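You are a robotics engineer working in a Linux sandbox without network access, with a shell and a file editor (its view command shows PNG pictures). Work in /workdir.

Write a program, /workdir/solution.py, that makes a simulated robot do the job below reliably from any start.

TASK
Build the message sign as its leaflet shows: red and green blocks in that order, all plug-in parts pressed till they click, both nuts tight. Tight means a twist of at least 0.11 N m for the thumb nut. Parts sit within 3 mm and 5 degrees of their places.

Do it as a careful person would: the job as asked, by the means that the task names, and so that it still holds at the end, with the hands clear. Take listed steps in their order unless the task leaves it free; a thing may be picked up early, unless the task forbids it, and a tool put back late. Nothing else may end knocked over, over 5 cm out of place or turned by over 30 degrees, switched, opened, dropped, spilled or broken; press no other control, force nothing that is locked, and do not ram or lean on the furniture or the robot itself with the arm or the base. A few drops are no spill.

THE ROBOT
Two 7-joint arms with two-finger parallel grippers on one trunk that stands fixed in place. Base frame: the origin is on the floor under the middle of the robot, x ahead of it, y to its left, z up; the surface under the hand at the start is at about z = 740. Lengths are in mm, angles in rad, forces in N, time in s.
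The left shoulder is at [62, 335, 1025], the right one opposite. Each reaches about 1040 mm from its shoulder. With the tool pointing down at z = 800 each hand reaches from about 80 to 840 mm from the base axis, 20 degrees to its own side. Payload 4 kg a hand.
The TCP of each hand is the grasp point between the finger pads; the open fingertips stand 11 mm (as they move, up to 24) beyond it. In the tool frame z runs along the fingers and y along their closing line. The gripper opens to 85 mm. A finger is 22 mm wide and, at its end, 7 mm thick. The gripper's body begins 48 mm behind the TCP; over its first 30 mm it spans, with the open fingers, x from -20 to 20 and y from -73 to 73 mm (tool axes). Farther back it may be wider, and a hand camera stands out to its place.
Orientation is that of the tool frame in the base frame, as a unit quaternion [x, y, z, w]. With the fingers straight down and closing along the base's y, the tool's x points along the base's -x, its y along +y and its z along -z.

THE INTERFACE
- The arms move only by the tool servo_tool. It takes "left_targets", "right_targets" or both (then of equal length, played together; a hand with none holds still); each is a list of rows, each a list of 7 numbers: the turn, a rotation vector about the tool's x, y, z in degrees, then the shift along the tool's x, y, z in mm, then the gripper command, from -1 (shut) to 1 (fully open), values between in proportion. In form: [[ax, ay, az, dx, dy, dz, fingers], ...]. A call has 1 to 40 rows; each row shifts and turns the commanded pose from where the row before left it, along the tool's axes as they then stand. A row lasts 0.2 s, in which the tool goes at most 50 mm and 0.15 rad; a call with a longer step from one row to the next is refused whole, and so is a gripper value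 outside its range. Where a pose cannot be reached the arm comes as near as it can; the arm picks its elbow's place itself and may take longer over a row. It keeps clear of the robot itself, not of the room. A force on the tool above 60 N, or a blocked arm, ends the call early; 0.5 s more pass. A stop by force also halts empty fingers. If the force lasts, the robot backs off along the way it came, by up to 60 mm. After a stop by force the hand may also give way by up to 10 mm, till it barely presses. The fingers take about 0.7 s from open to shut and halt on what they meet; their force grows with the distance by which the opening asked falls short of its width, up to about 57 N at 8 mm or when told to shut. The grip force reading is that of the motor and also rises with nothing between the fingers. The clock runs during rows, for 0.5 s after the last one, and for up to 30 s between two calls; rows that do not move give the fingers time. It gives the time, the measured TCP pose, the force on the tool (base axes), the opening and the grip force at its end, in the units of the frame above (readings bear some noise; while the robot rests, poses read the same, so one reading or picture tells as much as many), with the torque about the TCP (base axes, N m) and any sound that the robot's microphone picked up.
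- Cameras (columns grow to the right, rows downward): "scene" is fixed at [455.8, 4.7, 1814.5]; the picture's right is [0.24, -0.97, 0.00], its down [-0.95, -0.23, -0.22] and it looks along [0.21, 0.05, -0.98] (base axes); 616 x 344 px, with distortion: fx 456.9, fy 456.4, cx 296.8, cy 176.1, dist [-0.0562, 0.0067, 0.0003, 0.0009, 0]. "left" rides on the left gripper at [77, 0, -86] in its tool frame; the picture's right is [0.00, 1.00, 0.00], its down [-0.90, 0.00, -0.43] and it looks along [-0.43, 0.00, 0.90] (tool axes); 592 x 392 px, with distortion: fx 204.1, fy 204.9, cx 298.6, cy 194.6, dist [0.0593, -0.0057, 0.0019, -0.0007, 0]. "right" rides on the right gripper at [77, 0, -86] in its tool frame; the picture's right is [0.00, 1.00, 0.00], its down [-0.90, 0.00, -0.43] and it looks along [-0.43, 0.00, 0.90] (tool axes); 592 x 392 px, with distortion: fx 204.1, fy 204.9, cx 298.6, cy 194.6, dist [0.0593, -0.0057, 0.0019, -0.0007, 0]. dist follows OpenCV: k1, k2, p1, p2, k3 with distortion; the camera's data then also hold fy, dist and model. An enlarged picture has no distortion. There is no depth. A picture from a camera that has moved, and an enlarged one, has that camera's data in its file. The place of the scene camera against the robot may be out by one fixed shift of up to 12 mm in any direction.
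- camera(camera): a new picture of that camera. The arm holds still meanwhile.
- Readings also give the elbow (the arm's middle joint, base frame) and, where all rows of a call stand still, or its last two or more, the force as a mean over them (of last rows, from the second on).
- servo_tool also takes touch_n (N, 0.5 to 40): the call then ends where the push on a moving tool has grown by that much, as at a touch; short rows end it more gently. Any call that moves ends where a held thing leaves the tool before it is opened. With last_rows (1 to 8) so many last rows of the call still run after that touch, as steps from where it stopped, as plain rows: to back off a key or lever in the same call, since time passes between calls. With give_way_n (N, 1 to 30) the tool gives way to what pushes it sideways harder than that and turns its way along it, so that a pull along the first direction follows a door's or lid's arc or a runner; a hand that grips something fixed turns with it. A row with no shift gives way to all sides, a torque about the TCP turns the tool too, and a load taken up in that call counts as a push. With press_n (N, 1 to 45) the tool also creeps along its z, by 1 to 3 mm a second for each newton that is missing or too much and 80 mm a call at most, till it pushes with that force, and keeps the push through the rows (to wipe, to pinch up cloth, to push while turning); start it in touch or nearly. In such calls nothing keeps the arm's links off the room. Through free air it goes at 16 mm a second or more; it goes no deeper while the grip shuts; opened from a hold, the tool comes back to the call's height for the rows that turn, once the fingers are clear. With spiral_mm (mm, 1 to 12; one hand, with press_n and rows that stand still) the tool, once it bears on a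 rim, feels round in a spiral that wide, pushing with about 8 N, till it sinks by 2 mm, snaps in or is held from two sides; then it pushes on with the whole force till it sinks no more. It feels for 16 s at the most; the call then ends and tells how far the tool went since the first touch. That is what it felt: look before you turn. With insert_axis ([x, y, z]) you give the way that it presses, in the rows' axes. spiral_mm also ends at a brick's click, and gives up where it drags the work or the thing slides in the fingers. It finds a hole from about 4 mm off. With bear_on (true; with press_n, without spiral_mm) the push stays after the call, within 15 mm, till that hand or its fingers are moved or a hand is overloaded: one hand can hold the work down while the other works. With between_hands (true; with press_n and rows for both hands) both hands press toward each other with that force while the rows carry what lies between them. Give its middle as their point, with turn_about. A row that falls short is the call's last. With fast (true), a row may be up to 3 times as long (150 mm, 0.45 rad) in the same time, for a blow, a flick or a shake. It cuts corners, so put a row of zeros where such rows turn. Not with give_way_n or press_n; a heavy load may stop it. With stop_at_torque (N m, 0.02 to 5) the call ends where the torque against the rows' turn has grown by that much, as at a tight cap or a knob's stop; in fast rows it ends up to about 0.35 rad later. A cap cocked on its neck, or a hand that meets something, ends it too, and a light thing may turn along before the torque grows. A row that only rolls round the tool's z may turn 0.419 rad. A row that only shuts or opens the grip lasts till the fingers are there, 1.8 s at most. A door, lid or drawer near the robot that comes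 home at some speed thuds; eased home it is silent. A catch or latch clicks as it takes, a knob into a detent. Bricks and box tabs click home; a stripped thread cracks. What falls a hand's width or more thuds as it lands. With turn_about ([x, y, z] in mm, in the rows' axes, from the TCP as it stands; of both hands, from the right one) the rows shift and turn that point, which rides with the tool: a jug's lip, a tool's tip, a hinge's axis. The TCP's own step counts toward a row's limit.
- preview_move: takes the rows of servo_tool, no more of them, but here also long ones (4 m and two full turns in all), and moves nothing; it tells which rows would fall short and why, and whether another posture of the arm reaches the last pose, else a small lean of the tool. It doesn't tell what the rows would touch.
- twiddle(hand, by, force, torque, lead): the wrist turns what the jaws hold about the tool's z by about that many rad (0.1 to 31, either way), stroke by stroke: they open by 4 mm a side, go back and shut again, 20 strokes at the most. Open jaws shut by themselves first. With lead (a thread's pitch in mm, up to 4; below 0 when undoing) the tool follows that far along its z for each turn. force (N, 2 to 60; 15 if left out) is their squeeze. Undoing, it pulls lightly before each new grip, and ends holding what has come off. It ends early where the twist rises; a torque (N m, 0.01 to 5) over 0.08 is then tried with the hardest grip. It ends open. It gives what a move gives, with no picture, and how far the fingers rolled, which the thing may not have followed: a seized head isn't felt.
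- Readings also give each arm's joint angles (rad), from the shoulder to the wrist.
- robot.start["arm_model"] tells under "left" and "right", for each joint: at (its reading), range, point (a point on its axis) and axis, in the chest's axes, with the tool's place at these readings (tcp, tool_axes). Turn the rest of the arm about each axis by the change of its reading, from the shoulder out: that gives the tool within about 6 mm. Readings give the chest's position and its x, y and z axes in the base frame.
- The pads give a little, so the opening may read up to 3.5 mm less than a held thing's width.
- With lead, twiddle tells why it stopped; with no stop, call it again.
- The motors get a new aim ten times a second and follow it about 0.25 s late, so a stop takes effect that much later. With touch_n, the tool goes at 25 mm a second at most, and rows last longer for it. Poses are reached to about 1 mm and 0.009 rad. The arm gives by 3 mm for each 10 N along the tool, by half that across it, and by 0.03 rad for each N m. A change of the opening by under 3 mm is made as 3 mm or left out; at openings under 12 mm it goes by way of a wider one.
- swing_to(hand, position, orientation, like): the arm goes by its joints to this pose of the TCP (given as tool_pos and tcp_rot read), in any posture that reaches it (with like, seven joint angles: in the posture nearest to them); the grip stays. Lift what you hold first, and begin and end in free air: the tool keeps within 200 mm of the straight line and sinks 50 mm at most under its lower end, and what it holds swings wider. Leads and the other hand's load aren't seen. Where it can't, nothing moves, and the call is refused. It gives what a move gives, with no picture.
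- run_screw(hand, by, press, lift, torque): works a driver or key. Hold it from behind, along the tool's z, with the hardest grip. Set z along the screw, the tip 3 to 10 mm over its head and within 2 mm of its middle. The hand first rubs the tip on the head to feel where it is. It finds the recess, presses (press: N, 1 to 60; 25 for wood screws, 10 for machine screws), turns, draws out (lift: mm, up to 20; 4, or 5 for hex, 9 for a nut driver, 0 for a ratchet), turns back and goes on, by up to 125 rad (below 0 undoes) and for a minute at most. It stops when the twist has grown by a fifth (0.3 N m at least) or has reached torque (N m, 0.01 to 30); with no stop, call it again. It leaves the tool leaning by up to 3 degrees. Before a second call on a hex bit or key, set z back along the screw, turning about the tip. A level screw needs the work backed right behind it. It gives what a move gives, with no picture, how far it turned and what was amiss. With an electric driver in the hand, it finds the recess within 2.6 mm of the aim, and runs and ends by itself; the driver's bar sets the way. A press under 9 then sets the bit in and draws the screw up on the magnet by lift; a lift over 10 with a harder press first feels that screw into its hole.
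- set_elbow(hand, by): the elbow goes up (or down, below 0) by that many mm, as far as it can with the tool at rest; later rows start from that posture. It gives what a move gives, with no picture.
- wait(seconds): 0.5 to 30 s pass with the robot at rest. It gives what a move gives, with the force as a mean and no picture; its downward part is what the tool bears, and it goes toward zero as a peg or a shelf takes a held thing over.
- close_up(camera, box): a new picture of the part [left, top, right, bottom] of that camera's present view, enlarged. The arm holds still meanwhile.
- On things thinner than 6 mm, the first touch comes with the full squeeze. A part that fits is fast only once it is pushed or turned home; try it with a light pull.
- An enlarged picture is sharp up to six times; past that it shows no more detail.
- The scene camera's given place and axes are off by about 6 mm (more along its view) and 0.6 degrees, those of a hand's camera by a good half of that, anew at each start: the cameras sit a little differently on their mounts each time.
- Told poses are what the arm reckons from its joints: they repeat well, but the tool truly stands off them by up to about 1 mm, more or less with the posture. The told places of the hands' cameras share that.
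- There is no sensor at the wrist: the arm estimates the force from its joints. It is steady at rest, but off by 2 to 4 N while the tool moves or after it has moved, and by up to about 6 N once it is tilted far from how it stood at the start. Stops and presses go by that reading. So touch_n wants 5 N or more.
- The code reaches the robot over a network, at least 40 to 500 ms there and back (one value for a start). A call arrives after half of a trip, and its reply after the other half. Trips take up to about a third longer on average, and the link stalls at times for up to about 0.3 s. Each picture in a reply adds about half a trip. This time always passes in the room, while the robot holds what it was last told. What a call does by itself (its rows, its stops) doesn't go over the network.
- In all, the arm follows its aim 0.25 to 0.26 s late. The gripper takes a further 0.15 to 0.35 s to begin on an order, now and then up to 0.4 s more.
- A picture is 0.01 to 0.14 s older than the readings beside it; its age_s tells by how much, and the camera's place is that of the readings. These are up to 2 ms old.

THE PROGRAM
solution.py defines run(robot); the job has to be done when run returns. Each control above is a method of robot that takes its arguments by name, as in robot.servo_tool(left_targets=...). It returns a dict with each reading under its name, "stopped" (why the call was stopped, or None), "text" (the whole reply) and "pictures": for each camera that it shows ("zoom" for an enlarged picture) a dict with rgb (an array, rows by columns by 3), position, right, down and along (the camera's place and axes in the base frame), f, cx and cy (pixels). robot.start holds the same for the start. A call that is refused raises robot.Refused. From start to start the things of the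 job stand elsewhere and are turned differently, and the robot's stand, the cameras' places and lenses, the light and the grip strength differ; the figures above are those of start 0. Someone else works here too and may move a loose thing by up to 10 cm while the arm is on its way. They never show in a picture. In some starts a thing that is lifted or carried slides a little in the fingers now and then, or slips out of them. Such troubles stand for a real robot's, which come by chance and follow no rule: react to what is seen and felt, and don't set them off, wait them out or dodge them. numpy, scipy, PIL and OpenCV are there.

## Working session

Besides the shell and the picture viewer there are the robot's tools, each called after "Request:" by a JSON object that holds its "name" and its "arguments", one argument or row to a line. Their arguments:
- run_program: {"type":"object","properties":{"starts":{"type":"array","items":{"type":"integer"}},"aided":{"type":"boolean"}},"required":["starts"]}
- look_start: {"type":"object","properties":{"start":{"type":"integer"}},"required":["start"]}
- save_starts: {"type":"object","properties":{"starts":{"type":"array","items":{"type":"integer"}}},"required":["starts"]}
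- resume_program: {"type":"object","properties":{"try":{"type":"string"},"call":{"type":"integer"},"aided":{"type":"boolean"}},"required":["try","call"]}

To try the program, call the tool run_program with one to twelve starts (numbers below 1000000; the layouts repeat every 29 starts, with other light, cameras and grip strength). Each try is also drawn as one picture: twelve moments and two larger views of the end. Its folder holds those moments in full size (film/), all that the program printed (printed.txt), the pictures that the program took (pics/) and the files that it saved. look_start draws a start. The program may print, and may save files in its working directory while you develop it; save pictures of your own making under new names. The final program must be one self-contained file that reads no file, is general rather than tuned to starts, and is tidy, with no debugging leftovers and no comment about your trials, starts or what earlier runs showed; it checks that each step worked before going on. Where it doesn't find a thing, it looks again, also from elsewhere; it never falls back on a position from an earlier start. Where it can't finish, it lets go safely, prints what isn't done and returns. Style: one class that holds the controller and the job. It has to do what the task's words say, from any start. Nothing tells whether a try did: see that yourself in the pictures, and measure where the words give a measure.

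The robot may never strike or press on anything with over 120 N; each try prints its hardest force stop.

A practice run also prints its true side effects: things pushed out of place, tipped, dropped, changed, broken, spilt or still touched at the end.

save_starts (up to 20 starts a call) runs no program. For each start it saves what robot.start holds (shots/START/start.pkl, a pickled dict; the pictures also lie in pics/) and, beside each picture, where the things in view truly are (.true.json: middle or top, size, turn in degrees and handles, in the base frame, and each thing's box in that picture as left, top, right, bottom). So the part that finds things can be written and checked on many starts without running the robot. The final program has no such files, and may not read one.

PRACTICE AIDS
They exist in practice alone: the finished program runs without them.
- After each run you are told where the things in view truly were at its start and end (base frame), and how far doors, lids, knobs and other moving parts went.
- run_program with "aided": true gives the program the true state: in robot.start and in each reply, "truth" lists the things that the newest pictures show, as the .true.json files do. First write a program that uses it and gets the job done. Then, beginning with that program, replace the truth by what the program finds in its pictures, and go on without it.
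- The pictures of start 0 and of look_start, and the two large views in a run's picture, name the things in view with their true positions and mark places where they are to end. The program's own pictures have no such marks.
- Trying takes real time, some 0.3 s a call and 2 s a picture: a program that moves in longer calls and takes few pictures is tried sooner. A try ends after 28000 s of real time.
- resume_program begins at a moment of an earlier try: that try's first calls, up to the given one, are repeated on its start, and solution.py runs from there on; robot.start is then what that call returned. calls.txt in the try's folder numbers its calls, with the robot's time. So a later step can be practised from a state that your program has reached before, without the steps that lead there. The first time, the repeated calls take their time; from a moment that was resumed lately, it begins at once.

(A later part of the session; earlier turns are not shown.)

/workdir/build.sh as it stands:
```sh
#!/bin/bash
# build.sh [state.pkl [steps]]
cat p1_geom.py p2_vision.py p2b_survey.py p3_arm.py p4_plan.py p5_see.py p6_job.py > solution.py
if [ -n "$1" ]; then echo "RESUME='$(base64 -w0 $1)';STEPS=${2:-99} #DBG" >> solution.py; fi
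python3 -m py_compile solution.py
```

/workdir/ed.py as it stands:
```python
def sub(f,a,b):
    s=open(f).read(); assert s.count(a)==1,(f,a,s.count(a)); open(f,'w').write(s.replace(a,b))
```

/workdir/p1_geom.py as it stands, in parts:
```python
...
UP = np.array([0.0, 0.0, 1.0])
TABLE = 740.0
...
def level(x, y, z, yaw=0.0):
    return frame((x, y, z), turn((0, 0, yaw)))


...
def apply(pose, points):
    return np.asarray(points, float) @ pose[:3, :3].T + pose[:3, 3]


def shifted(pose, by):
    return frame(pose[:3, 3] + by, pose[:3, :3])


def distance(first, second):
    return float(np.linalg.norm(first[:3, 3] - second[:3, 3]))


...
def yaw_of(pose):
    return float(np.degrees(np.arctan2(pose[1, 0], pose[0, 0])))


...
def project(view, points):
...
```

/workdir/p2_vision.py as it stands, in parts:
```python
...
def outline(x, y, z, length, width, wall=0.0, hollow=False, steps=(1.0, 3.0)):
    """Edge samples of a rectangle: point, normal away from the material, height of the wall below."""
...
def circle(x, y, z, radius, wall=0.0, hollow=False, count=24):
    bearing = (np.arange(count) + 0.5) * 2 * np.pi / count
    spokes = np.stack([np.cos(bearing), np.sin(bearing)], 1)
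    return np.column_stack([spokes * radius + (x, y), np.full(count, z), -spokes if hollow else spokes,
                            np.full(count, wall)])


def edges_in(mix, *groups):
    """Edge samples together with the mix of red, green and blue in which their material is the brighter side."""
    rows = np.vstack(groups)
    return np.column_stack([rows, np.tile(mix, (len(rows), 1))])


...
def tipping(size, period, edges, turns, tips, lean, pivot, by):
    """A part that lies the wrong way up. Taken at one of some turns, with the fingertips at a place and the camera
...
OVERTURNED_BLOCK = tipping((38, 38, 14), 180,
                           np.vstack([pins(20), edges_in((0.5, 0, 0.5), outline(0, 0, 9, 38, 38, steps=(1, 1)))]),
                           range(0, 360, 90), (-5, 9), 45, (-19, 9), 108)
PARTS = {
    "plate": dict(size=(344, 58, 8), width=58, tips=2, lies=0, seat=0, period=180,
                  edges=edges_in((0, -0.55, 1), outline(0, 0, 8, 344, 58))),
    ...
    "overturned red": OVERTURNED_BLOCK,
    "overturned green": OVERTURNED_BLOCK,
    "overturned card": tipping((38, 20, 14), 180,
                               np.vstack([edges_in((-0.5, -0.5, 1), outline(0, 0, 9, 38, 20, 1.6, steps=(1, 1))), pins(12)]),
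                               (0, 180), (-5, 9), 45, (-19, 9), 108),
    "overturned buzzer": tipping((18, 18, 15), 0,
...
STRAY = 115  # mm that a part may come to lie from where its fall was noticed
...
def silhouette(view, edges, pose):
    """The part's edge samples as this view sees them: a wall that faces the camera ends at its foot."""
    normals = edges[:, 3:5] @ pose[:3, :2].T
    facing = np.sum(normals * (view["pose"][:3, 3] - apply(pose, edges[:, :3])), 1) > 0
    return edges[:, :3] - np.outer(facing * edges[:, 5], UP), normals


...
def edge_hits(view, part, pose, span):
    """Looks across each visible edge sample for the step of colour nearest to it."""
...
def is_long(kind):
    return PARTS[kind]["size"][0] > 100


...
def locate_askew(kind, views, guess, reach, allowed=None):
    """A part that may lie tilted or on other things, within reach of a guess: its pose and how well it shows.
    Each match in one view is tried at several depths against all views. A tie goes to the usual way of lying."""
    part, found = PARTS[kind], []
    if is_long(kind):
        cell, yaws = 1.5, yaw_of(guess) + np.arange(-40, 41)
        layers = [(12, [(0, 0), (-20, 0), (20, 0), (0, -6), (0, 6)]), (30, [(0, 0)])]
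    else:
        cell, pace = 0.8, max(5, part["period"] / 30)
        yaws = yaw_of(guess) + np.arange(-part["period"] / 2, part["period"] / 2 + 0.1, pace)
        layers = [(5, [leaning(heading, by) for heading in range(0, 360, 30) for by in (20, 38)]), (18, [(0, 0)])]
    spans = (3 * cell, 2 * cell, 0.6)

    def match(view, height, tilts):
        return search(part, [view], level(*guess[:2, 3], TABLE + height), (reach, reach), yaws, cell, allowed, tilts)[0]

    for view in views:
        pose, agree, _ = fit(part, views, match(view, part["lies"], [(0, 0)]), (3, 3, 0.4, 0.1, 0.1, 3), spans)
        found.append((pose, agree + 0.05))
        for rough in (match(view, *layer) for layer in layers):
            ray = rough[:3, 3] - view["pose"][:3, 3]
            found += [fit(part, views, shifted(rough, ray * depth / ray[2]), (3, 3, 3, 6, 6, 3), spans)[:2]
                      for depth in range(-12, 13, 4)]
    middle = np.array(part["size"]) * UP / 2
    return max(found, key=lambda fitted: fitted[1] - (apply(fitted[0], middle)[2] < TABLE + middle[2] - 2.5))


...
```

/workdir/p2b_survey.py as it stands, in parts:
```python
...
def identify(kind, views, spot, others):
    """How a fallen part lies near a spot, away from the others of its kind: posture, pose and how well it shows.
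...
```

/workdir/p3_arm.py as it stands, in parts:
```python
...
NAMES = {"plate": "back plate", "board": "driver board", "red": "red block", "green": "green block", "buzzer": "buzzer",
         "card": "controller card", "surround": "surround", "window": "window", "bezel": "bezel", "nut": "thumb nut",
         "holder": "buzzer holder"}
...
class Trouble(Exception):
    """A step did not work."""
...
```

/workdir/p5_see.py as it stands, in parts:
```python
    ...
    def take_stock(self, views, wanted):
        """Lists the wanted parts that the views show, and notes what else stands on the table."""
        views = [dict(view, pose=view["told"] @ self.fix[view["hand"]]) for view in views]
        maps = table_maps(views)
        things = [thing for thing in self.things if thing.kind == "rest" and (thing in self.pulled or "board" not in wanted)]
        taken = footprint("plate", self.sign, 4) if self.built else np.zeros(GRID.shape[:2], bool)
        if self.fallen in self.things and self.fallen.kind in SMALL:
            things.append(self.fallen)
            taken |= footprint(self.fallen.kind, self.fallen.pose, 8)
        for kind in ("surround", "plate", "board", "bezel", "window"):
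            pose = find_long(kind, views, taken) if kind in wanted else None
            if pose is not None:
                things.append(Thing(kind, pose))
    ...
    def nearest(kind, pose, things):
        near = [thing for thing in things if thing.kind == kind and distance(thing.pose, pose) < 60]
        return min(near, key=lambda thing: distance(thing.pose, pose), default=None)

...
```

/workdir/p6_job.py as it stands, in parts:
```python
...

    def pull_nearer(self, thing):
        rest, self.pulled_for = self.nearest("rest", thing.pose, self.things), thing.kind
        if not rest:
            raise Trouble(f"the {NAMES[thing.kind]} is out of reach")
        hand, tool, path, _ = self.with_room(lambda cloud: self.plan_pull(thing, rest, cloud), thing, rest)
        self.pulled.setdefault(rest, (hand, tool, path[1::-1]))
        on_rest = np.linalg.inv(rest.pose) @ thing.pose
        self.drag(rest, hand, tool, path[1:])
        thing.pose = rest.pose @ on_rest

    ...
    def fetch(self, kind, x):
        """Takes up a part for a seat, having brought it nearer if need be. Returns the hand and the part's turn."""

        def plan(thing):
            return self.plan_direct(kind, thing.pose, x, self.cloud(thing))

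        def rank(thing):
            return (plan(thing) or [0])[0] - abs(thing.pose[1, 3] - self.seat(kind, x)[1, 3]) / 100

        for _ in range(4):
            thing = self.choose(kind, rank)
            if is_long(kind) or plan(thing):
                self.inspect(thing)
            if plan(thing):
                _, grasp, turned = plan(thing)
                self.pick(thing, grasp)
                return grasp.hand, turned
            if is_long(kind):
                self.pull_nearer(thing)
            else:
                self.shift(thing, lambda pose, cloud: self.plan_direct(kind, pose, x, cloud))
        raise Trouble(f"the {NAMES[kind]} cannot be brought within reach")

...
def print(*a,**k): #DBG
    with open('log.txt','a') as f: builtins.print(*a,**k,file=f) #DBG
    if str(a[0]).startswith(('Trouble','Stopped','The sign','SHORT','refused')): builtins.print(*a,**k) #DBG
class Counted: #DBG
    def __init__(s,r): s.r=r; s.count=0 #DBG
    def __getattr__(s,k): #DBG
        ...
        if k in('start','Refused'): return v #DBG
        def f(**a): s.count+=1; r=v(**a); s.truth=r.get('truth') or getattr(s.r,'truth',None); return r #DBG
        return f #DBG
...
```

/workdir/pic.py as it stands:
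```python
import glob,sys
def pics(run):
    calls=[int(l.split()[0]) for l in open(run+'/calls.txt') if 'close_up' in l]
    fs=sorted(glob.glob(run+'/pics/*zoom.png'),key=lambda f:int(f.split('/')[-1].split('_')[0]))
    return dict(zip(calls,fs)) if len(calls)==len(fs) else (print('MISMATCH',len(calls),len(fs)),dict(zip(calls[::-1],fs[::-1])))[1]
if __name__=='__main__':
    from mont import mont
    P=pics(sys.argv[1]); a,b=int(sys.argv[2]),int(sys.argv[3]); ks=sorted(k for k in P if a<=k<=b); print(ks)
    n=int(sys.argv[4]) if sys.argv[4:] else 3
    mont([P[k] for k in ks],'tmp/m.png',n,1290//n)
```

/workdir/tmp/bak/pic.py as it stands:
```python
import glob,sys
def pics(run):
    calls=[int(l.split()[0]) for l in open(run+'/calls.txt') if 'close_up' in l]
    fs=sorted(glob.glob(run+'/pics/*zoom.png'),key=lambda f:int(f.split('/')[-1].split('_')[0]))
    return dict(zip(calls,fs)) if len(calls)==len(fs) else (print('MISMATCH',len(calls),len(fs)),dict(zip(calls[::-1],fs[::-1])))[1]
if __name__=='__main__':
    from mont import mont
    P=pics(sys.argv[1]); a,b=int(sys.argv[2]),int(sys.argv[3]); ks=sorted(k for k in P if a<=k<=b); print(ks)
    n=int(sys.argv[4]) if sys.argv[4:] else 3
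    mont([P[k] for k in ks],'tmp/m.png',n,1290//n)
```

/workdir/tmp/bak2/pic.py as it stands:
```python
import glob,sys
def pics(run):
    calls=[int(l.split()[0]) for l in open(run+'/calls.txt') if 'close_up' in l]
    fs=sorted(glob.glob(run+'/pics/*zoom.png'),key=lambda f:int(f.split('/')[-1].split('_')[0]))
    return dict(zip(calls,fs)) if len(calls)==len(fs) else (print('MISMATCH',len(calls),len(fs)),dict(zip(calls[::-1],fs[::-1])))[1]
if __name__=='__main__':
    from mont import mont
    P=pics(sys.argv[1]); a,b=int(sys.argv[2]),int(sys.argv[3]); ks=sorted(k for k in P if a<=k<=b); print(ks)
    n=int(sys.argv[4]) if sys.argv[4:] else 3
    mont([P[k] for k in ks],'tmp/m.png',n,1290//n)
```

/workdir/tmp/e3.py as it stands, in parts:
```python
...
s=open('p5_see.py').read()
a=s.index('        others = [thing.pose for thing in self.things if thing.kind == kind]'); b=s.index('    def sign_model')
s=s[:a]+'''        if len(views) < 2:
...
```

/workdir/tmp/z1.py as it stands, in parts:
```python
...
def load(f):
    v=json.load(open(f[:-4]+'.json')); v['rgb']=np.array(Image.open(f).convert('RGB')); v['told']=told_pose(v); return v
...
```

```bash
cd /workdir && grep -n -A60 -m1 'DROP' runs/073_start133/log.txt | cut -c1-220 | head -90; echo ......; grep -n -E 'DROP|FALLEN|postures|truth|Trouble' runs/073_start141/log.txt | cut -c1-260
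```

```text
......
16:Trouble: the driver board slipped.
17:  postures [('board', 0.97, [556.0, 61.0, 756.0])]
18:  FALLEN board 0.97 [556.   61.3 755.6] 79.5 [-4.3 -0.9] spot [572.  32.]
42:Trouble: the green block slipped.
43:  postures [('green', 0.12, [690.0, 298.0, 740.0]), ('overturned green', 0.47, [645.0, 276.0, 752.0])]
44:  FALLEN overturned green 0.47 [645.  276.  751.7] 119.2 [-16.9  -0.5] spot [692. 259.]
74:Trouble: the red block slipped.
75:  postures [('red', 0.96, [686.0, 149.0, 740.0]), ('overturned red', 0.47, [682.0, 142.0, 755.0])]
76:  FALLEN red 0.96 [686.3 148.7 740.2] 131.2 [-0. -0.] spot [687. 134.]
98:Trouble: the red block slipped.
99:  postures [('red', 0.31, [671.0, 163.0, 749.0]), ('overturned red', 1.03, [582.0, 296.0, 740.0])]
100:  FALLEN overturned red 1.03 [581.7 295.9 740.1] -130.6 [ 0. -0.] spot [559. 251.]
107:  postures [('red', 0.86, [638.0, 229.0, 740.0]), ('overturned red', 0.55, [636.0, 227.0, 754.0])]
108:  FALLEN red 0.86 [637.6 228.6 739.8] 0.4 [ 0. -0.] spot [660. 228.]
124:Trouble: no green block is in sight.
127:Trouble: no green block is in sight.
130:Trouble: no green block is in sight.
133:Trouble: no green block is in sight.
136:Trouble: no green block is in sight.
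139:Trouble: no green block is in sight.
```

```bash
cd /workdir && cut -c1-240 runs/073_start133/log.txt | sed -n 1,45p; echo; sed -n 36,50p runs/073_start141/log.txt | cut -c1-400
```

```text
stock [('surround', 489, -148, 88), ('plate', 572, 36, 88), ('board', 454, 252, 87), ('rest', 454, 252, 87), ('bezel', 712, -186, 87), ('rest', 712, -186, 87), ('window', 752, 266, 82), ('rest', 752, 266, 82), ('red', 551, 345, 36), ('green
Blocks from left to right: green, red, red, green, red, red
stock [('surround', 489, -148, 88), ('plate', 572, 36, 88), ('board', 454, 252, 87), ('rest', 454, 252, 87), ('bezel', 712, -186, 87), ('rest', 712, -186, 87), ('window', 752, 266, 82), ('rest', 752, 266, 82), ('red', 551, 345, 36), ('red',
calib right 8 [   2.52   -4.95   -3.1    -0.28   -0.2    -0.2   626.27 -213.9    66.53] 0.31 0.11
calib left 8 [  0.55   0.04   4.37   0.3    0.17  -0.06 585.63 274.17  30.38] 0.3 0.14
stock [('surround', 486, -154, 88), ('plate', 572, 36, 88), ('board', 459, 252, 87), ('rest', 459, 252, 87), ('bezel', 712, -188, 87), ('rest', 712, -188, 87), ('window', 752, 266, 82), ('rest', 752, 266, 82), ('red', 626, -215, 66), ('red'
== step plate 0 t 140 call 62
  locate plate 0.77 0.97 [572.   36.3 739.5] 88.47
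== step board 0 t 160 call 64
  locate board 0.88 0.98 [459.5 252.5 753.9] 86.72
  locate board 0.81 0.89 [459.5 252.5 753.9] -93.28
  locate board 0.91 0.98 [459.4 252.2 753.9] 86.71
pick board left 9.5 0 [ 0.   0.3 -0.2] None
  taken 0.89 [-0.53 -0.07 -0.01] [ 0.    0.05 -0.03]
INJECT board 2
Trouble: the driver board slipped.
  postures [('board', 1.03, [465.0, 216.0, 753.0])]
  FALLEN board 1.03 [464.7 215.9 753.5] 87.1 [-0.  0.] spot [474. 167.]
  TRUTH [([465.0, 216.0, 758.0], [332.0, 44.0, 8.0])] found mid [464.7 215.9 757.5]
stock [('surround', 486, -154, 88), ('board', 464, 216, 87), ('rest', 464, 216, 87), ('bezel', 712, -188, 87), ('rest', 712, -188, 87), ('window', 752, 266, 82), ('rest', 752, 266, 82), ('red', 553, 344, 36), ('red', 661, 357, 84), ('red', 
== step board 0 t 236 call 99
  locate board 0.9 0.99 [464.9 215.5 753.8] 87.13
  locate board 0.81 0.89 [464.9 215.5 753.8] -92.88
  locate board 0.91 0.99 [465.1 215.3 753.9] 87.1
pick board left 9.6 0 [-0.1 -0.3  0.1] None
  gap 36.0
Trouble: the fingers missed the driver board.
stock [('surround', 486, -154, 88), ('board', 464, 214, 87), ('rest', 464, 214, 87), ('bezel', 712, -186, 87), ('rest', 712, -186, 87), ('window', 752, 266, 82), ('rest', 752, 266, 82), ('red', 662, 357, 84), ('red', 554, 344, 36), ('red', 
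== step board 0 t 293 call 127
  locate board 0.89 0.99 [464.9 215.  753.9] 87.08
  locate board 0.81 0.89 [464.9 214.9 754. ] -92.92
  locate board 0.91 1.0 [464.9 214.8 753.9] 87.07
pick board left 9.6 0 [ 0.8  0.  -0.5] None
  gap 36.0
Trouble: the fingers missed the driver board.
stock [('surround', 486, -154, 88), ('board', 464, 214, 87), ('rest', 464, 214, 87), ('bezel', 712, -188, 87), ('rest', 712, -188, 87), ('window', 752, 266, 82), ('rest', 752, 266, 82), ('red', 661, 357, 84), ('red', 553, 344, 36), ('red', 
== step board 0 t 349 call 155
  locate board 0.89 0.99 [465.7 215.6 753.9] 87.13
  locate board 0.81 0.9 [465.7 215.5 753.9] -92.87
  locate board 0.9 0.99 [465.4 215.1 753.9] 87.1
pick board left 9.6 0 [-0.3  0.2 -0.3] None
  gap 36.0
Trouble: the fingers missed the driver board.
stock [('surround', 486, -154, 88), ('board', 466, 214, 87), ('rest', 466, 214, 87), ('bezel', 712, -188, 87), ('rest', 712, -188, 87), ('window', 752, 266, 82), ('rest', 752, 266, 82), ('red', 661, 357, 84), ('red', 553, 343, 36), ('red', 
== step board 0 t 406 call 183

  locate green 0.78 1.0 [698.8 355.5 740.3] 44.92
  label [0.3  1.01]
  locate green 0.82 1.0 [698.6 355.6 740.3] -135.06
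pick green left 9.7 0 [-0.3  0.3 -0. ] None
  taken 1.0 [-0.03 -0.17  0.24] [0.21 0.31 0.12]
INJECT green 6
Trouble: the green block slipped.
  postures [('green', 0.12, [690.0, 298.0, 740.0]), ('overturned green', 0.47, [645.0, 276.0, 752.0])]
  FALLEN overturned green 0.47 [645.  276.  751.7] 119.2 [-16.9  -0.5] spot [692. 259.]
  TRUTH [([697.0, 302.0, 759.0], [38.0, 38.0, 14.0]), ([638.0, -318.0, 747.0], [38.0, 38.0, 14.0])] found mid None
stock [('rest', 539, 144, 80), ('rest', 776, -198, 88), ('rest', 776, 176, 90), ('surround', 532, -216, 90), ('bezel', 776, -196, 88), ('window', 776, 174, 90), ('red', 507, 367, 0), ('red', 694, 205, 72), ('red', 869, -405, 78), ('red', 648, 282, 30), ('green', 639, -316, 6), ('card', 798, -458, 42), ('buzzer', 470, -108, 0), ('nut', 704, -420, 0), ('nut', 590, -242, 0), ('holder', 690, -319, 0)]
== step green 96 t 430 call 184
  locate green 0.75 1.0 [ 638.2 -317.9  740.2] -1.13
  label [1.   0.27]
  locate green 0.78 1.0 [ 638.3 -317.9  740.3] -91.14
```

```bash
cd /workdir && cat runs/0[3-6]*/printed.txt | grep -E '^Trouble' | sort | uniq -c | sort -rn | head -40; grep -l -E 'Trouble: the (driver board|window|bezel|surround|back plate) is (not where|no longer)' runs/*/printed.txt
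```

```text
     23 Trouble: the sign is not where it was.
     17 Trouble: the window cannot be taken where it lies.
     14 Trouble: the red block slipped.
     14 Trouble: the driver board slipped.
     10 Trouble: the window is not where it was seen.
     10 Trouble: the red block is not where it was seen.
     10 Trouble: the buzzer cannot be taken where it lies.
      9 Trouble: the green block slipped.
      9 Trouble: the fingers missed the controller card.
      9 Trouble: no green block is in sight.
      8 Trouble: the driver board is not where it was seen.
      7 Trouble: the green block cannot be taken where it lies.
      6 Trouble: the thumb nut does not go in.
      6 Trouble: the surround slipped.
      6 Trouble: the green block has shifted in the fingers.
      6 Trouble: the buzzer is not where it was seen.
      6 Trouble: the buzzer has shifted in the fingers.
      5 Trouble: the window slipped.
      5 Trouble: the rest is no longer there.
      5 Trouble: the green block is not where it was seen.
      5 Trouble: the fingers missed the red block.
      5 Trouble: the fingers missed the driver board.
      5 Trouble: the bezel is not where it was seen.
      4 Trouble: the thumb nut is not where it was seen.
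      4 Trouble: the fingers missed the window.
      4 Trouble: the buzzer slipped.
      4 Trouble: the back plate slipped.
      4 Trouble: no controller card is in sight.
      3 Trouble: the thumb nut slipped.
      3 Trouble: the fingers missed the green block.
      3 Trouble: the bezel cannot be taken where it lies.
      3 Trouble: something lies where the red block is to go.
      3 Trouble: no red block is in sight.
      2 Trouble: the driver board does not show in its place.
      2 Trouble: the controller card does not go in.
      2 Trouble: the buzzer is no longer there.
      1 Trouble: the window does not show in its place.
      1 Trouble: the fingers missed the thumb nut.
      1 Trouble: the fingers missed the surround.
      1 Trouble: the fingers missed the buzzer.
runs/048_start117/printed.txt
runs/052_start113/printed.txt
runs/056_start101/printed.txt
runs/056_start102/printed.txt
runs/057_start130/printed.txt
```

```bash
cd /workdir && cat vv.py | head -40; cat px; cat > tmp/s1.py <<'E'
from vv import *
kind,spot,views,others,T=pickle.load(open('runs/073_start141/fall_158.pkl','rb'))
print(T[0])
ims=[]
for v in views:
    c=project(v,np.array(T[0]['centre'])); r=int(40*v['f']/np.linalg.norm(v['pose'][:3,3]-T[0]['centre'])); S=160/r
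    ims.append(cv2.warpAffine(np.ascontiguousarray(v['rgb']),np.array([[S,0,160-S*c[0]],[0,S,160-S*c[1]]]),(320,320),flags=cv2.INTER_CUBIC))
cv2.imwrite('tmp/m.png',np.hstack(ims)[...,::-1])
E
./px tmp/s1.py
```

```text
import sys,pickle; sys.path.insert(0,'/workdir')
exec(open('/workdir/off.py').read())
from pic import pics
I=np.linalg.inv
class Run:
    def __init__(s,r):
        s.r='runs/'+r; s.P=pics(s.r); s.d=pickle.load(open(sorted(glob.glob(s.r+'/state_*.pkl'))[0],'rb'))[0]
    def ks(s,a,b): return [k for k in sorted(s.P) if a<=k<=b]
    def V(s,k,hand,gap=85):
        v=view(s.P[k],s.d['fix'][hand]); v['tool']=v['told']@I(s.d['mount'][hand]); v['boxes']=[(v['tool']@frame(m),np.add(h,1.)) for m,h in hand_boxes(gap)[:-1]]; return v
#!/bin/bash
cd /workdir; PYTHONPATH=/workdir:$PYTHONPATH python3 "$@"
{'name': 'green dot matrix block', 'centre': [697.0, 302.0, 759.0], 'size': [38.0, 38.0, 14.0], 'yaw': 129.0, 'tilt': 90, 'foot_top_z': [740.0, 778.0]}
```

View /workdir/tmp/m.png

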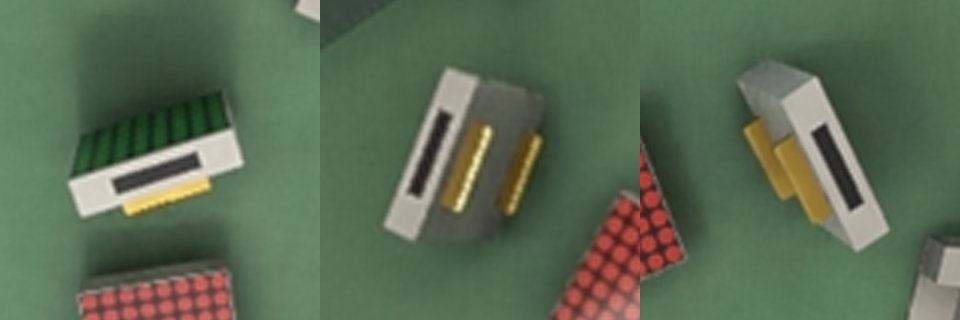

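```bash
cd /workdir && for r in 048_start117 052_start113 056_start101 056_start102 057_start130; do echo $r; grep Trouble runs/$r/printed.txt | head -3; done; grep -h -i 'someone\|moved' runs/0[3-6]*/calls.txt runs/0[3-6]*/printed.txt | head; ls runs/*/fall_*.pkl | wc -l
```

```text
048_start117
Trouble: the driver board slipped.
Trouble: the driver board is not where it was seen.
Trouble: the driver board is not where it was seen.
052_start113
Trouble: the back plate slipped.
Trouble: the driver board slipped.
Trouble: the driver board slipped.
056_start101
Trouble: the fingers missed the red block.
Trouble: the surround slipped.
Trouble: the window slipped.
056_start102
Trouble: the surround slipped.
Trouble: the window slipped.
Trouble: the bezel slipped.
057_start130
Trouble: the window slipped.
Trouble: the window cannot be taken where it lies.
Trouble: the window cannot be taken where it lies.
refused it found no way there; nothing moved
refused it found no way there; nothing moved
refused it found no way there; nothing moved
refused it found no way there; nothing moved
refused it found no way there; nothing moved
88
```

```bash
cd /workdir && cat > tmp/e1.py <<'E'
from ed import sub
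sub('p2_vision.py','''PARTS = {
''','''TOPPLED_BLOCK = tipping((14, 38, 38), 180, edges_in((0.5, 0, 0.5), outline(0, 0, 38, 9, 38, steps=(0.8, 0.5))),
                        (0, 180), (-3, 20), 30, (-6, 0), 72)
PARTS = {
''')
sub('p2_vision.py','''    "overturned green": OVERTURNED_BLOCK,
''','''    "overturned green": OVERTURNED_BLOCK,
    "toppled red": TOPPLED_BLOCK,
    "toppled green": TOPPLED_BLOCK,
''')
sub('p5_see.py','''things = [thing for thing in self.things if thing.kind == "rest" and (thing in self.pulled or "board" not in wanted)]''',
'''things = [thing for thing in self.things if thing.kind == "rest" and self.built]''')
sub('p6_job.py','''    def pull_nearer(self, thing):
        rest, self.pulled_for = self.nearest("rest", thing.pose, self.things), thing.kind
        if not rest:
            raise Trouble(f"the {NAMES[thing.kind]} is out of reach")
''','''    def pull_nearer(self, thing, rest):
        self.pulled_for = thing.kind
''')
sub('p6_job.py','''            if is_long(kind):
                self.pull_nearer(thing)
            else:
''','''            rest = is_long(kind) and self.nearest("rest", thing.pose, self.things)
            if rest and distance(shifted(rest.pose, 14 * UP), thing.pose) < 15:
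                self.pull_nearer(thing, rest)
            else:
''')
sub('p6_job.py',"s.truth=r.get('truth') or getattr(s.r,'truth',None); return r","s.truth=r.get('truth') or s.truth; return r")
sub('p6_job.py',"def __init__(s,r): s.r=r; s.count=0 #DBG","def __init__(s,r): s.r=r; s.count=0; s.truth=None #DBG")
E
./px tmp/e1.py && ./build.sh && cat > tmp/g4.py <<'E'
from vv import *
import builtins
L=[]
import vv; vv.print=lambda *a: L.append(a)
for f in sys.argv[1:]:
    kind,spot,views,others,T=pickle.load(open(f,'rb'))
    if kind not in ('red','green') or not T: continue
    spot=level(*spot[:2,3],TABLE,yaw_of(spot)); t=time.time()
    k,pose,ag=identify(kind,views,spot,others)
    mid=apply(pose,(0,0,PARTS[k]['size'][2]/2)); T=sorted(T,key=lambda t:np.linalg.norm(mid-t['centre']))
    builtins.print(f[5:],k,round(ag,2),'err',round(np.linalg.norm(mid-T[0]['centre']),1),'T',(T[0]['centre'][2],T[0].get('tilt')),[a for _,a,_ in L[-1][1]],round(time.time()-t),flush=True)
E
ls runs/*/fall_*.pkl | xargs -n 44 -P 2 env OMP_NUM_THREADS=1 ./px tmp/g4.py
```

```text
054_start111/fall_156.pkl green 1.01 err 0.7 T (747.0, 0) [1.01, 0.51, 0.62] 70
070_start132/fall_128.pkl overturned green 1.02 err 0.5 T (747.0, 180) [0.15, 1.02, 0.54] 76
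054_start111/fall_244.pkl red 0.91 err 0.9 T (751.0, 26) [0.91, 0.49, 0.48] 80
070_start132/fall_158.pkl green 0.76 err 1.5 T (747.0, 0) [0.76, 0.45, 0.56] 82
054_start111/fall_273.pkl red 1.05 err 1.1 T (747.0, 0) [1.05, 0.5, 0.57] 72
070_start132/fall_19.pkl overturned red 0.98 err 1.7 T (747.0, 180) [0.38, 0.98, 0.67] 70
054_start113/fall_220.pkl green 1.04 err 0.6 T (747.0, 0) [1.04, 0.52, 1.0] 75
070_start132/fall_33.pkl overturned red 0.99 err 3.0 T (747.0, 180) [0.37, 0.99, 0.49] 71
054_start113/fall_261.pkl green 0.98 err 1.2 T (767.0, 0) [0.98, 0.48, 0.65] 75
070_start132/fall_67.pkl red 0.86 err 1.7 T (747.0, 0) [0.86, 0.56, 0.54] 82
054_start113/fall_347.pkl red 0.87 err 1.1 T (750.0, 0) [0.87, 0.54, 0.53] 86
070_start132/fall_97.pkl overturned green 0.91 err 0.6 T (747.0, 180) [0.14, 0.91, 0.59] 85
054_start113/fall_361.pkl toppled red 0.54 err 110.0 T (750.0, 0) [0.18, 0.31, 0.54] 72
073_start132/fall_164.pkl green 1.05 err 1.5 T (747.0, 0) [1.05, 0.56, 0.52] 67
Still running in the background as job /tmp/bash_jobs.1000/56a8ccbfdfec (pid 15698).
```

```bash
cd /workdir && cat > tmp/s2.py <<'E'
from vv import *
ims=[]
for f in sys.argv[1:]:
    kind,spot,views,others,T=pickle.load(open(f,'rb'))
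    spot=level(*spot[:2,3],TABLE,yaw_of(spot)); k='toppled '+kind
    pose,ag=locate_askew(k,views,spot,STRAY); m=apply(pose,(0,0,30))
    print(f,round(ag,2),pose[:3,3],round(yaw_of(pose),1),pose[2,:2]*57.3,T[0]['centre'])
    for v in views:
        c=project(v,m); r=int(45*v['f']/np.linalg.norm(v['pose'][:3,3]-m)); S=160/r
        im=cv2.warpAffine(np.ascontiguousarray(v['rgb']),np.array([[S,0,160-S*c[0]],[0,S,160-S*c[1]]]),(320,320),flags=cv2.INTER_CUBIC)
        l,n=silhouette(v,PARTS[k]['edges'],pose)
        for p in (project(v,apply(pose,l))-c)*S+160: cv2.circle(im,(int(p[0]),int(p[1])),1,(255,0,255),-1)
        ims.append(im)
cv2.imwrite('tmp/m.png',np.vstack([np.hstack(ims[i:i+3]) for i in range(0,len(ims),3)])[...,::-1])
E
./px tmp/s2.py runs/054_start113/fall_220.pkl runs/073_start141/fall_158.pkl
```

```text
runs/054_start113/fall_220.pkl 1.0 [612.29 375.48 739.89] -94.5 [-10.65 -15.04] [747.0, 312.0, 747.0]
runs/073_start141/fall_158.pkl 1.05 [699.35 303.96 739.83] -140.7 [ 0. -0.] [697.0, 302.0, 759.0]
```

View /workdir/tmp/m.png

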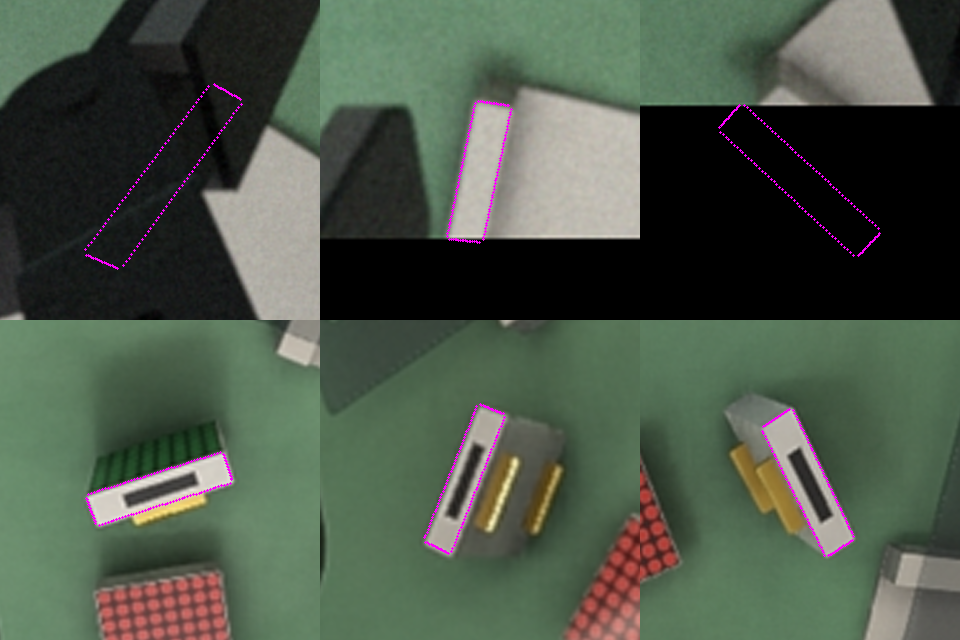

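```bash
cd /workdir && kill -- -$(cat /tmp/bash_jobs.1000/56a8ccbfdfec/pid); cat > tmp/e1.py <<'E'
from ed import sub
sub('p2_vision.py','''    middle = np.array(part["size"]) * UP / 2
    return max(found, key=lambda fitted: fitted[1] - (apply(fitted[0], middle)[2] < TABLE + middle[2] - 2.5))
''','''
    def merit(pose, agree):
        seen = sum(edge_hits(view, part, pose, 0.6)[1] for view in views) / len(part["edges"])
        middle = part["size"][2] / 2
        return agree * min(seen / 1.6, 1) - (apply(pose, middle * UP)[2] < TABLE + middle - 2.5)

    return max(((pose, merit(pose, agree)) for pose, agree in found), key=lambda match: match[1])
''')
sub('p2_vision.py','''Each match in one view is tried at several depths against all views. A tie goes to the usual way of lying."""''','''Each match in one view is tried at several depths against all views, and counts less if it shows in one alone.
    A tie goes to the usual way of lying."""''')
E
./px tmp/e1.py && ./build.sh; cat tmp/exp_tip.py; sed -i "s/if kind not in ('red','green') or not T: continue/if not T: continue/" tmp/g4.py;  (ls runs/*/fall_*.pkl | xargs -n 44 -P 2 env OMP_NUM_THREADS=1 ./px tmp/g4.py > tmp/g4.out 2>&1 &) 
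```

```text
import pickle as _pk
_find=Job.find_fallen
def find(self,kind,spot):
    n=self.robot.count; views=[]; shoot=self.shoot
    def keep(*a,**k): v=shoot(*a,**k); views.append(v); return v
    self.shoot=keep
    try: r=_find(self,kind,spot)
    finally: del self.shoot
    T=self.robot.truth; T=T.get('things',T) if isinstance(T,dict) else T
    w={'card':'controller','nut':'thumb'}.get(kind,kind); T=[t for t in T or [] if w in t['name'] and 'holder' not in t['name']]
    T=sorted(T,key=lambda t:np.linalg.norm(np.subtract(t['centre'][:2],spot[:2,3])))[:1]
    print('  TRUTH',n,[(t['centre'],t.get('tilt')) for t in T],'found mid',r and apply(r.pose,(0,0,PARTS[r.kind]['size'][2]/2)).round(1))
    others=[t.pose for t in self.things if t.kind==kind]+[self.seat(kind,x) for b,x in self.built if b==kind]
    _pk.dump((kind,spot,[{k:v for k,v in w.items()} for w in views],others,T),open(f'fall_{n}.pkl','wb'))
    return r
Job.find_fallen=find
def spec(w,turns,tips,lean,pivot,by):
    d=tipping((0,w,0),0,None,turns,tips,lean,pivot,by); return d['ways'],d['tipped']
UPSET={'red':spec(38,range(0,360,90),(-5,12),45,(-19,14),108),'green':spec(38,range(0,360,90),(-5,12),45,(-19,14),108),
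 'card':spec(20,(90,270),(-5,9),45,(-19,6.6),104),'nut':spec(21.5,range(0,360,30),(-2,7),30,(-11,0),72),'buzzer':spec(18,range(0,360,30),(0,9),30,(-9,5.5),72)}
def upset(self,kind):
    ways,tipped=UPSET[kind]
    things=[t for t in self.things if t.kind==kind]
    thing=next((t for t in things if self.plan_shift(t,ways,tipped=tipped)),None)
    if not thing:
        thing=things[0]; self.shift(thing,lambda pose,cloud:any(g.merit>3 for g in self.grasps(pose,ways,cloud)))
    self.inspect(thing); plan=self.plan_shift(thing,ways,tipped=tipped)
    if not plan:
        c=self.cloud(thing); print('noplan',[(g.hand,g.merit,g.yaw) for g in self.grasps(thing.pose,ways,c)]); raise Trouble('no plan')
    grasp,place=plan
    self.pick(thing,grasp); self.put_down(place@tipped); thing.pose=place; self.fallen=thing; self.park(grasp.hand)
def exp(self):
    for kind in KINDS:
        print('== EXP',kind,self.robot.count)
        if self.persist(lambda:upset(self,kind),self.empty_hands,1):
            self.persist(self.retrieve,self.empty_hands,2)
        self.empty_hands(); self.fallen=None
    for hand in HANDS: self.park(hand)
Job.run=exp
```

```bash
cd /workdir && ./build.sh runs/069_start132/state_64.pkl && sed 's/(-19,14),108)/(-19,14),90)/g' tmp/exp_tip.py >> solution.py && echo "KINDS=['red','green']" >> solution.py && python3 -m py_compile solution.py && echo ok
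```

```text
ok
```

Request:
{"name": "resume_program", "arguments": {
  "try": "069_start132",
  "call": 64,
  "aided": true
}}

```text
start 132: the program ran to its end; ended at 661 s after 155 calls; force stops 0; side effects: none; picture: runs/074_start132/film.png
truly, at the start (base frame, mm): sign back plate middle [618.0, -91.0, 764.0], turned -86.0 degrees; driver board middle [454.0, 112.0, 758.0], turned -92.0 degrees; sign surround middle [467.0, -272.0, 752.0], turned -88.0 degrees; sign window middle [721.0, 109.0, 755.0], turned -93.0 degrees; sign bezel middle [762.0, -254.0, 756.0], turned -86.0 degrees; green dot matrix block middle [618.0, 224.0, 747.0], turned 169.0 degrees; red dot matrix block middle [560.0, 155.0, 747.0], turned -44.0 degrees; red dot matrix block middle [565.0, -510.0, 747.0], turned 51.0 degrees; green dot matrix block middle [740.0, -475.0, 747.0], turned 121.0 degrees; red dot matrix block middle [570.0, 309.0, 747.0], turned -63.0 degrees; red dot matrix block middle [634.0, 128.0, 747.0], turned -84.0 degrees; controller card middle [666.0, -489.0, 747.0], turned 12.0 degrees; buzzer middle [552.0, -334.0, 748.0], turned -7.0 degrees; thumb nut middle [547.0, -289.0, 747.0], turned 50.0 degrees; thumb nut middle [578.0, -407.0, 747.0], turned 101.0 degrees; parts rest middle [454.0, 112.0, 747.0], turned -92.0 degrees
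truly, at the end (base frame, mm): sign back plate middle [618.0, -91.0, 764.0], turned -86.0 degrees; driver board middle [454.0, 112.0, 758.0], turned -92.0 degrees; sign surround middle [467.0, -272.0, 752.0], turned -88.0 degrees; sign window middle [721.0, 109.0, 755.0], turned -93.0 degrees; sign bezel middle [762.0, -254.0, 756.0], turned -86.0 degrees; green dot matrix block middle [618.0, 224.0, 747.0], turned 169.0 degrees; red dot matrix block middle [553.0, 160.0, 747.0], turned 90.0 degrees; red dot matrix block middle [565.0, -510.0, 747.0], turned 51.0 degrees; green dot matrix block middle [738.0, -481.0, 747.0], turned 122.0 degrees; red dot matrix block middle [570.0, 309.0, 747.0], turned -63.0 degrees; red dot matrix block middle [634.0, 128.0, 747.0], turned -84.0 degrees; controller card middle [666.0, -489.0, 747.0], turned 12.0 degrees; buzzer middle [552.0, -334.0, 748.0], turned -7.0 degrees; thumb nut middle [547.0, -289.0, 747.0], turned 50.0 degrees; thumb nut middle [578.0, -407.0, 747.0], turned 101.0 degrees; power lead middle [569.0, -625.0, 743.0]
SHORT right stopped in row 21 (right hand): the held thing left the tool; the commanded pose is now the measured one [0.49 0.3  0.18] 0.20656149230792958 195 [-0.192, 1.593, -1.421, 1.499, 0.965, 0.405, 0.7] [471.1, -420.9, 1022.0] [-0.7, -1.9, -0.5] ['stopped in row 21 (right hand): the held thing left the tool; the commanded pose is now the measured one']
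Trouble: the red block slipped.
SHORT right stopped in row 2 (right hand): the held thing left the tool; the commanded pose is now the measured one [ 0.36 -0.04  0.12] 0.28240910877203607 187 [-0.726, 0.953, -0.414, 1.461, -0.787, 0.49, -1.407] [310.9, -560.9, 1270.1] [-0.1, -3.5, 2.1] ['stopped in row 2 (right hand): the held thing left the tool; the commanded pose is now the measured one']
Trouble: the green block slipped.
```

```bash
cd /workdir && cut -c1-260 runs/074_start132/log.txt | grep -v -E '^  (locate|label|taken|held)|^SHORT'; cat tmp/g4.out
```

```text
== EXP red 0
pick red left 6.7 45 [-0.1 -0.1  0.1] None
  put red -0.0 0.1
  postures [('red', np.float64(0.14), [473.0, -119.0, 740.0]), ('overturned red', np.float64(0.36), [476.0, -164.0, 755.0]), ('toppled red', np.float64(0.96), [530.0, -48.0, 739.0])]
  FALLEN toppled red 0.96 [530.3 -47.5 738.8] 0.1 [-1.1 -0.1] spot [528. -48.]
  TRUTH 22 [([534.0, -48.0, 759.0], 90)] found mid [530.3 -47.5 759. ]
pick toppled red right 7.3 30 [ 0.3  0.2 -0.1] None
  put toppled red -5.0 0.3
  postures [('red', np.float64(0.32), [643.0, 153.0, 740.0]), ('overturned red', np.float64(1.01), [536.0, 133.0, 740.0]), ('toppled red', np.float64(0.54), [437.0, 187.0, 740.0])]
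  FALLEN overturned red 1.01 [536.4 133.4 739.7] 0.3 [-0.  0.] spot [552. 132.]
  TRUTH 49 [([538.0, 133.0, 752.0], 163)] found mid [536.4 133.4 747. ]
pick overturned red right 6.2 45 [ 0.  -0.2 -0.3] None
Trouble: the red block slipped.
  postures [('red', np.float64(0.5), [613.0, 131.0, 750.0]), ('overturned red', np.float64(0.41), [558.0, 297.0, 744.0]), ('toppled red', np.float64(1.02), [517.0, 180.0, 739.0])]
  FALLEN toppled red 1.02 [516.8 179.9 739.5] 92.1 [-0.  0.] spot [553. 183.]
  TRUTH 70 [([518.0, 177.0, 759.0], 90)] found mid [516.8 179.9 759. ]
pick toppled red left 2.9 30 [ 0.1 -0.4 -0.3] None
  put toppled red -3.0 0.5
  postures [('red', np.float64(0.37), [633.0, 150.0, 749.0]), ('overturned red', np.float64(0.96), [537.0, 131.0, 740.0]), ('toppled red', np.float64(0.67), [438.0, 184.0, 746.0])]
  FALLEN overturned red 0.96 [536.5 131.3 740. ] -89.7 [0. 0.] spot [552. 132.]
  TRUTH 101 [([535.0, 131.0, 747.0], 180)] found mid [536.5 131.3 747. ]
pick overturned red right 6.2 45 [-0.1  0.1 -0.1] None
  put overturned red -3.0 0.5
  postures [('red', np.float64(1.05), [555.0, 160.0, 740.0]), ('overturned red', np.float64(0.61), [555.0, 159.0, 741.0]), ('toppled red', np.float64(0.53), [503.0, 65.0, 740.0])]
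  FALLEN red 1.05 [555.  160.3 740.1] 90.2 [0. 0.] spot [552. 180.]
  TRUTH 132 [([553.0, 160.0, 747.0], 0)] found mid [555.  160.3 747. ]
== EXP green 138
pick green right 4.5 45 [0.7 0.5 0.1] None
Trouble: the green block slipped.
052_start111/fall_75.pkl board 0.68 err 1.8 T (761.0, 5) [np.float64(0.68)] 34
056_start106/fall_451.pkl window 0.84 err 1.8 T (751.0, 3) [np.float64(0.84)] 35
056_start106/fall_462.pkl window 0.74 err 1.9 T (751.0, 3) [np.float64(0.74)] 38
052_start113/fall_128.pkl board 0.87 err 0.9 T (763.0, 5) [np.float64(0.87)] 40
052_start113/fall_187.pkl board 0.93 err 1.1 T (765.0, 5) [np.float64(0.93)] 68
070_start132/fall_128.pkl overturned green 1.02 err 0.5 T (747.0, 180) [np.float64(0.15), np.float64(1.02), np.float64(0.54)] 105
052_start113/fall_243.pkl board 0.88 err 1.0 T (753.0, 5) [np.float64(0.88)] 37
052_start113/fall_73.pkl plate 1.01 err 20.5 T (764.0, 0) [np.float64(1.01)] 58
070_start132/fall_158.pkl green 0.76 err 1.5 T (747.0, 0) [np.float64(0.76), np.float64(0.45), np.float64(0.56)] 97
054_start111/fall_156.pkl green 1.01 err 0.7 T (747.0, 0) [np.float64(1.01), np.float64(0.51), np.float64(0.62)] 74
070_start132/fall_188.pkl overturned card 1.0 err 1.2 T (747.0, 180) [np.float64(0.68), np.float64(1.0)] 52
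054_start111/fall_244.pkl red 0.91 err 0.9 T (751.0, 26) [np.float64(0.91), np.float64(0.49), np.float64(0.48)] 103
070_start132/fall_19.pkl overturned red 0.98 err 1.7 T (747.0, 180) [np.float64(0.38), np.float64(0.98), np.float64(0.67)] 104
054_start111/fall_273.pkl red 1.05 err 1.1 T (747.0, 0) [np.float64(1.05), np.float64(0.5), np.float64(0.53)] 109
070_start132/fall_214.pkl card 0.92 err 1.6 T (747.0, 0) [np.float64(0.92), np.float64(0.37)] 99
054_start111/fall_75.pkl board 0.72 err 1.0 T (763.0, 2) [np.float64(0.72)] 40
054_start113/fall_135.pkl board 0.85 err 0.9 T (762.0, 5) [np.float64(0.85)] 41
070_start132/fall_33.pkl overturned red 0.99 err 3.0 T (747.0, 180) [np.float64(0.37), np.float64(0.99), np.float64(0.49)] 74
070_start132/fall_67.pkl red 0.86 err 1.7 T (747.0, 0) [np.float64(0.86), np.float64(0.56), np.float64(0.54)] 94
054_start113/fall_220.pkl green 1.04 err 0.6 T (747.0, 0) [np.float64(1.04), np.float64(0.52), np.float64(0.6)] 102
```

```bash
cd /workdir && mkdir -p tmp/bak3 && cp p[1-6]*.py tmp/bak3/ && cat > final.sh <<'E'
#!/bin/bash
# builds the debug-free solution.py
cat p1_geom.py p2_vision.py p2b_survey.py p3_arm.py p4_plan.py p5_see.py p6_job.py | grep -v '#DBG' | python3 -c "
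import sys,re
s=sys.stdin.read()
s=re.sub(r'\n{4,}','\n\n\n',s).rstrip()+'\n'
open('${1:-solution.py}','w').write(s)"
python3 -m py_compile ${1:-solution.py}
E
chmod +x final.sh && ./final.sh tmp/final.py && wc tmp/final.py && awk 'length>120{print FILENAME":"FNR": "length}' p[1-6]*.py | while IFS=: read f n l; do sed -n "${n}p" $f | grep -v '#DBG' | sed "s|^|$f:$n: |"; done; cat > tmp/lint.py <<'E'
import ast,sys,re,collections
src=open(sys.argv[1]).read(); t=ast.parse(src)
words=collections.Counter(re.findall(r'[A-Za-z_]\w*',src))
for n in ast.walk(t):
    if isinstance(n,ast.FunctionDef):
        if words[n.name]<2: print('unused def',n.name)
        st={x.id for x in ast.walk(n) if isinstance(x,ast.Name) and isinstance(x.ctx,ast.Store)}|{a.arg for a in n.args.args}
        ld={x.id for x in ast.walk(n) if isinstance(x,ast.Name) and isinstance(x.ctx,ast.Load)}
        for v in st-ld-{'_','self'}: print('unused var',n.name,v)
top={x.id for n in t.body if isinstance(n,ast.Assign) for x in ast.walk(n) if isinstance(x,ast.Name) and isinstance(x.ctx,ast.Store)}
for v in top:
    if words[v]<2: print('unused global',v)
S={x.attr for x in ast.walk(t) if isinstance(x,ast.Attribute) and isinstance(x.ctx,ast.Store)}; L={x.attr for x in ast.walk(t) if isinstance(x,ast.Attribute) and isinstance(x.ctx,ast.Load)}
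print('unread attrs',S-L)
print('no doc:',[n.name for n in ast.walk(t) if isinstance(n,(ast.FunctionDef,ast.ClassDef)) and not ast.get_docstring(n) and n.end_lineno-n.lineno>5])
E
python3 tmp/lint.py tmp/final.py
```

```text
 1704 11343 91952 tmp/final.py
p2_vision.py:88:     "board": dict(size=(332, 44, 8), width=44, tips=-2.5, lies=14, seat=12, period=360, clear=42, entered=3.5, rough=(36, 3),
p2_vision.py:104:                    edges=edges_in((1, 0, 0), outline(0, 0, 10, 30, 30, steps=(1, 1)), circle(0, 0, 10, 4, hollow=True))),
p2_vision.py:107:     "card": dict(size=(20, 38, 14), width=21.6, tips=7.7, lies=0, seat=15, period=180, clear=11, entered=6.5, rough=(38, 3.5),
p2_vision.py:120:                                np.vstack([edges_in((-0.5, -0.5, 1), outline(0, 0, 9, 38, 20, 1.6, steps=(1, 1))), pins(12)]),
p3_arm.py:3: OUTLINES = {"card": PARTS["card"], "holder": PARTS["holder"], **{kind: dict(PARTS[kind], edges=edges_in(mix, outline(0, 0, 14, 37, 37, steps=(1, 1))))
p4_plan.py:108:             return (all(max(self.slack(hand, pose @ frame((x, 0, 35), DOWN)) for hand in hands) > slack for x, hands in seats)
p4_plan.py:115:         for demands, shift, yaw in product(((24, 40, pulls), (12, 30, pulls), (12, 50, []), (12, 30, [])), shifts, (90, 84, 96)):
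p5_see.py:39:                     things[-1].pose = search(OUTLINES[kind], [above], things[-1].pose, (14, 14), range(0, 180, 6), 1.0)[0]
p5_see.py:149:         for hand, tool in self.viewpoints(kind, thing.pose, 270 if is_long(kind) else 185, 36 if kind in BLOCKS else 12):
p5_see.py:230:         pose, agree, _ = fit(PARTS[kind], [view], guess, (1.5, 0.5, 0.1, 0.2, 0.2, 0.5 if PARTS[kind]["period"] else 0.01))
p5_see.py:271:             spot = self.viewpoint(hand, seat[:3, 3], span + 80 * is_long(kind), yaw, tilt, leaning(0, 15 * is_long(kind)))
p6_job.py:236:                 self.move(hand, *(pivot @ level(along, 0, 0, yaw) @ lever for along, yaw in path), step=0.6, in_touch=True)
unused var refit_sign left
unused var drag arrived
unread attrs set()
no doc: ['project', 'Job', '__init__', 'rows_to', 'park', 'pull_nearer', 'lay_plate', 'next_step', 'look_again', 'run']
```

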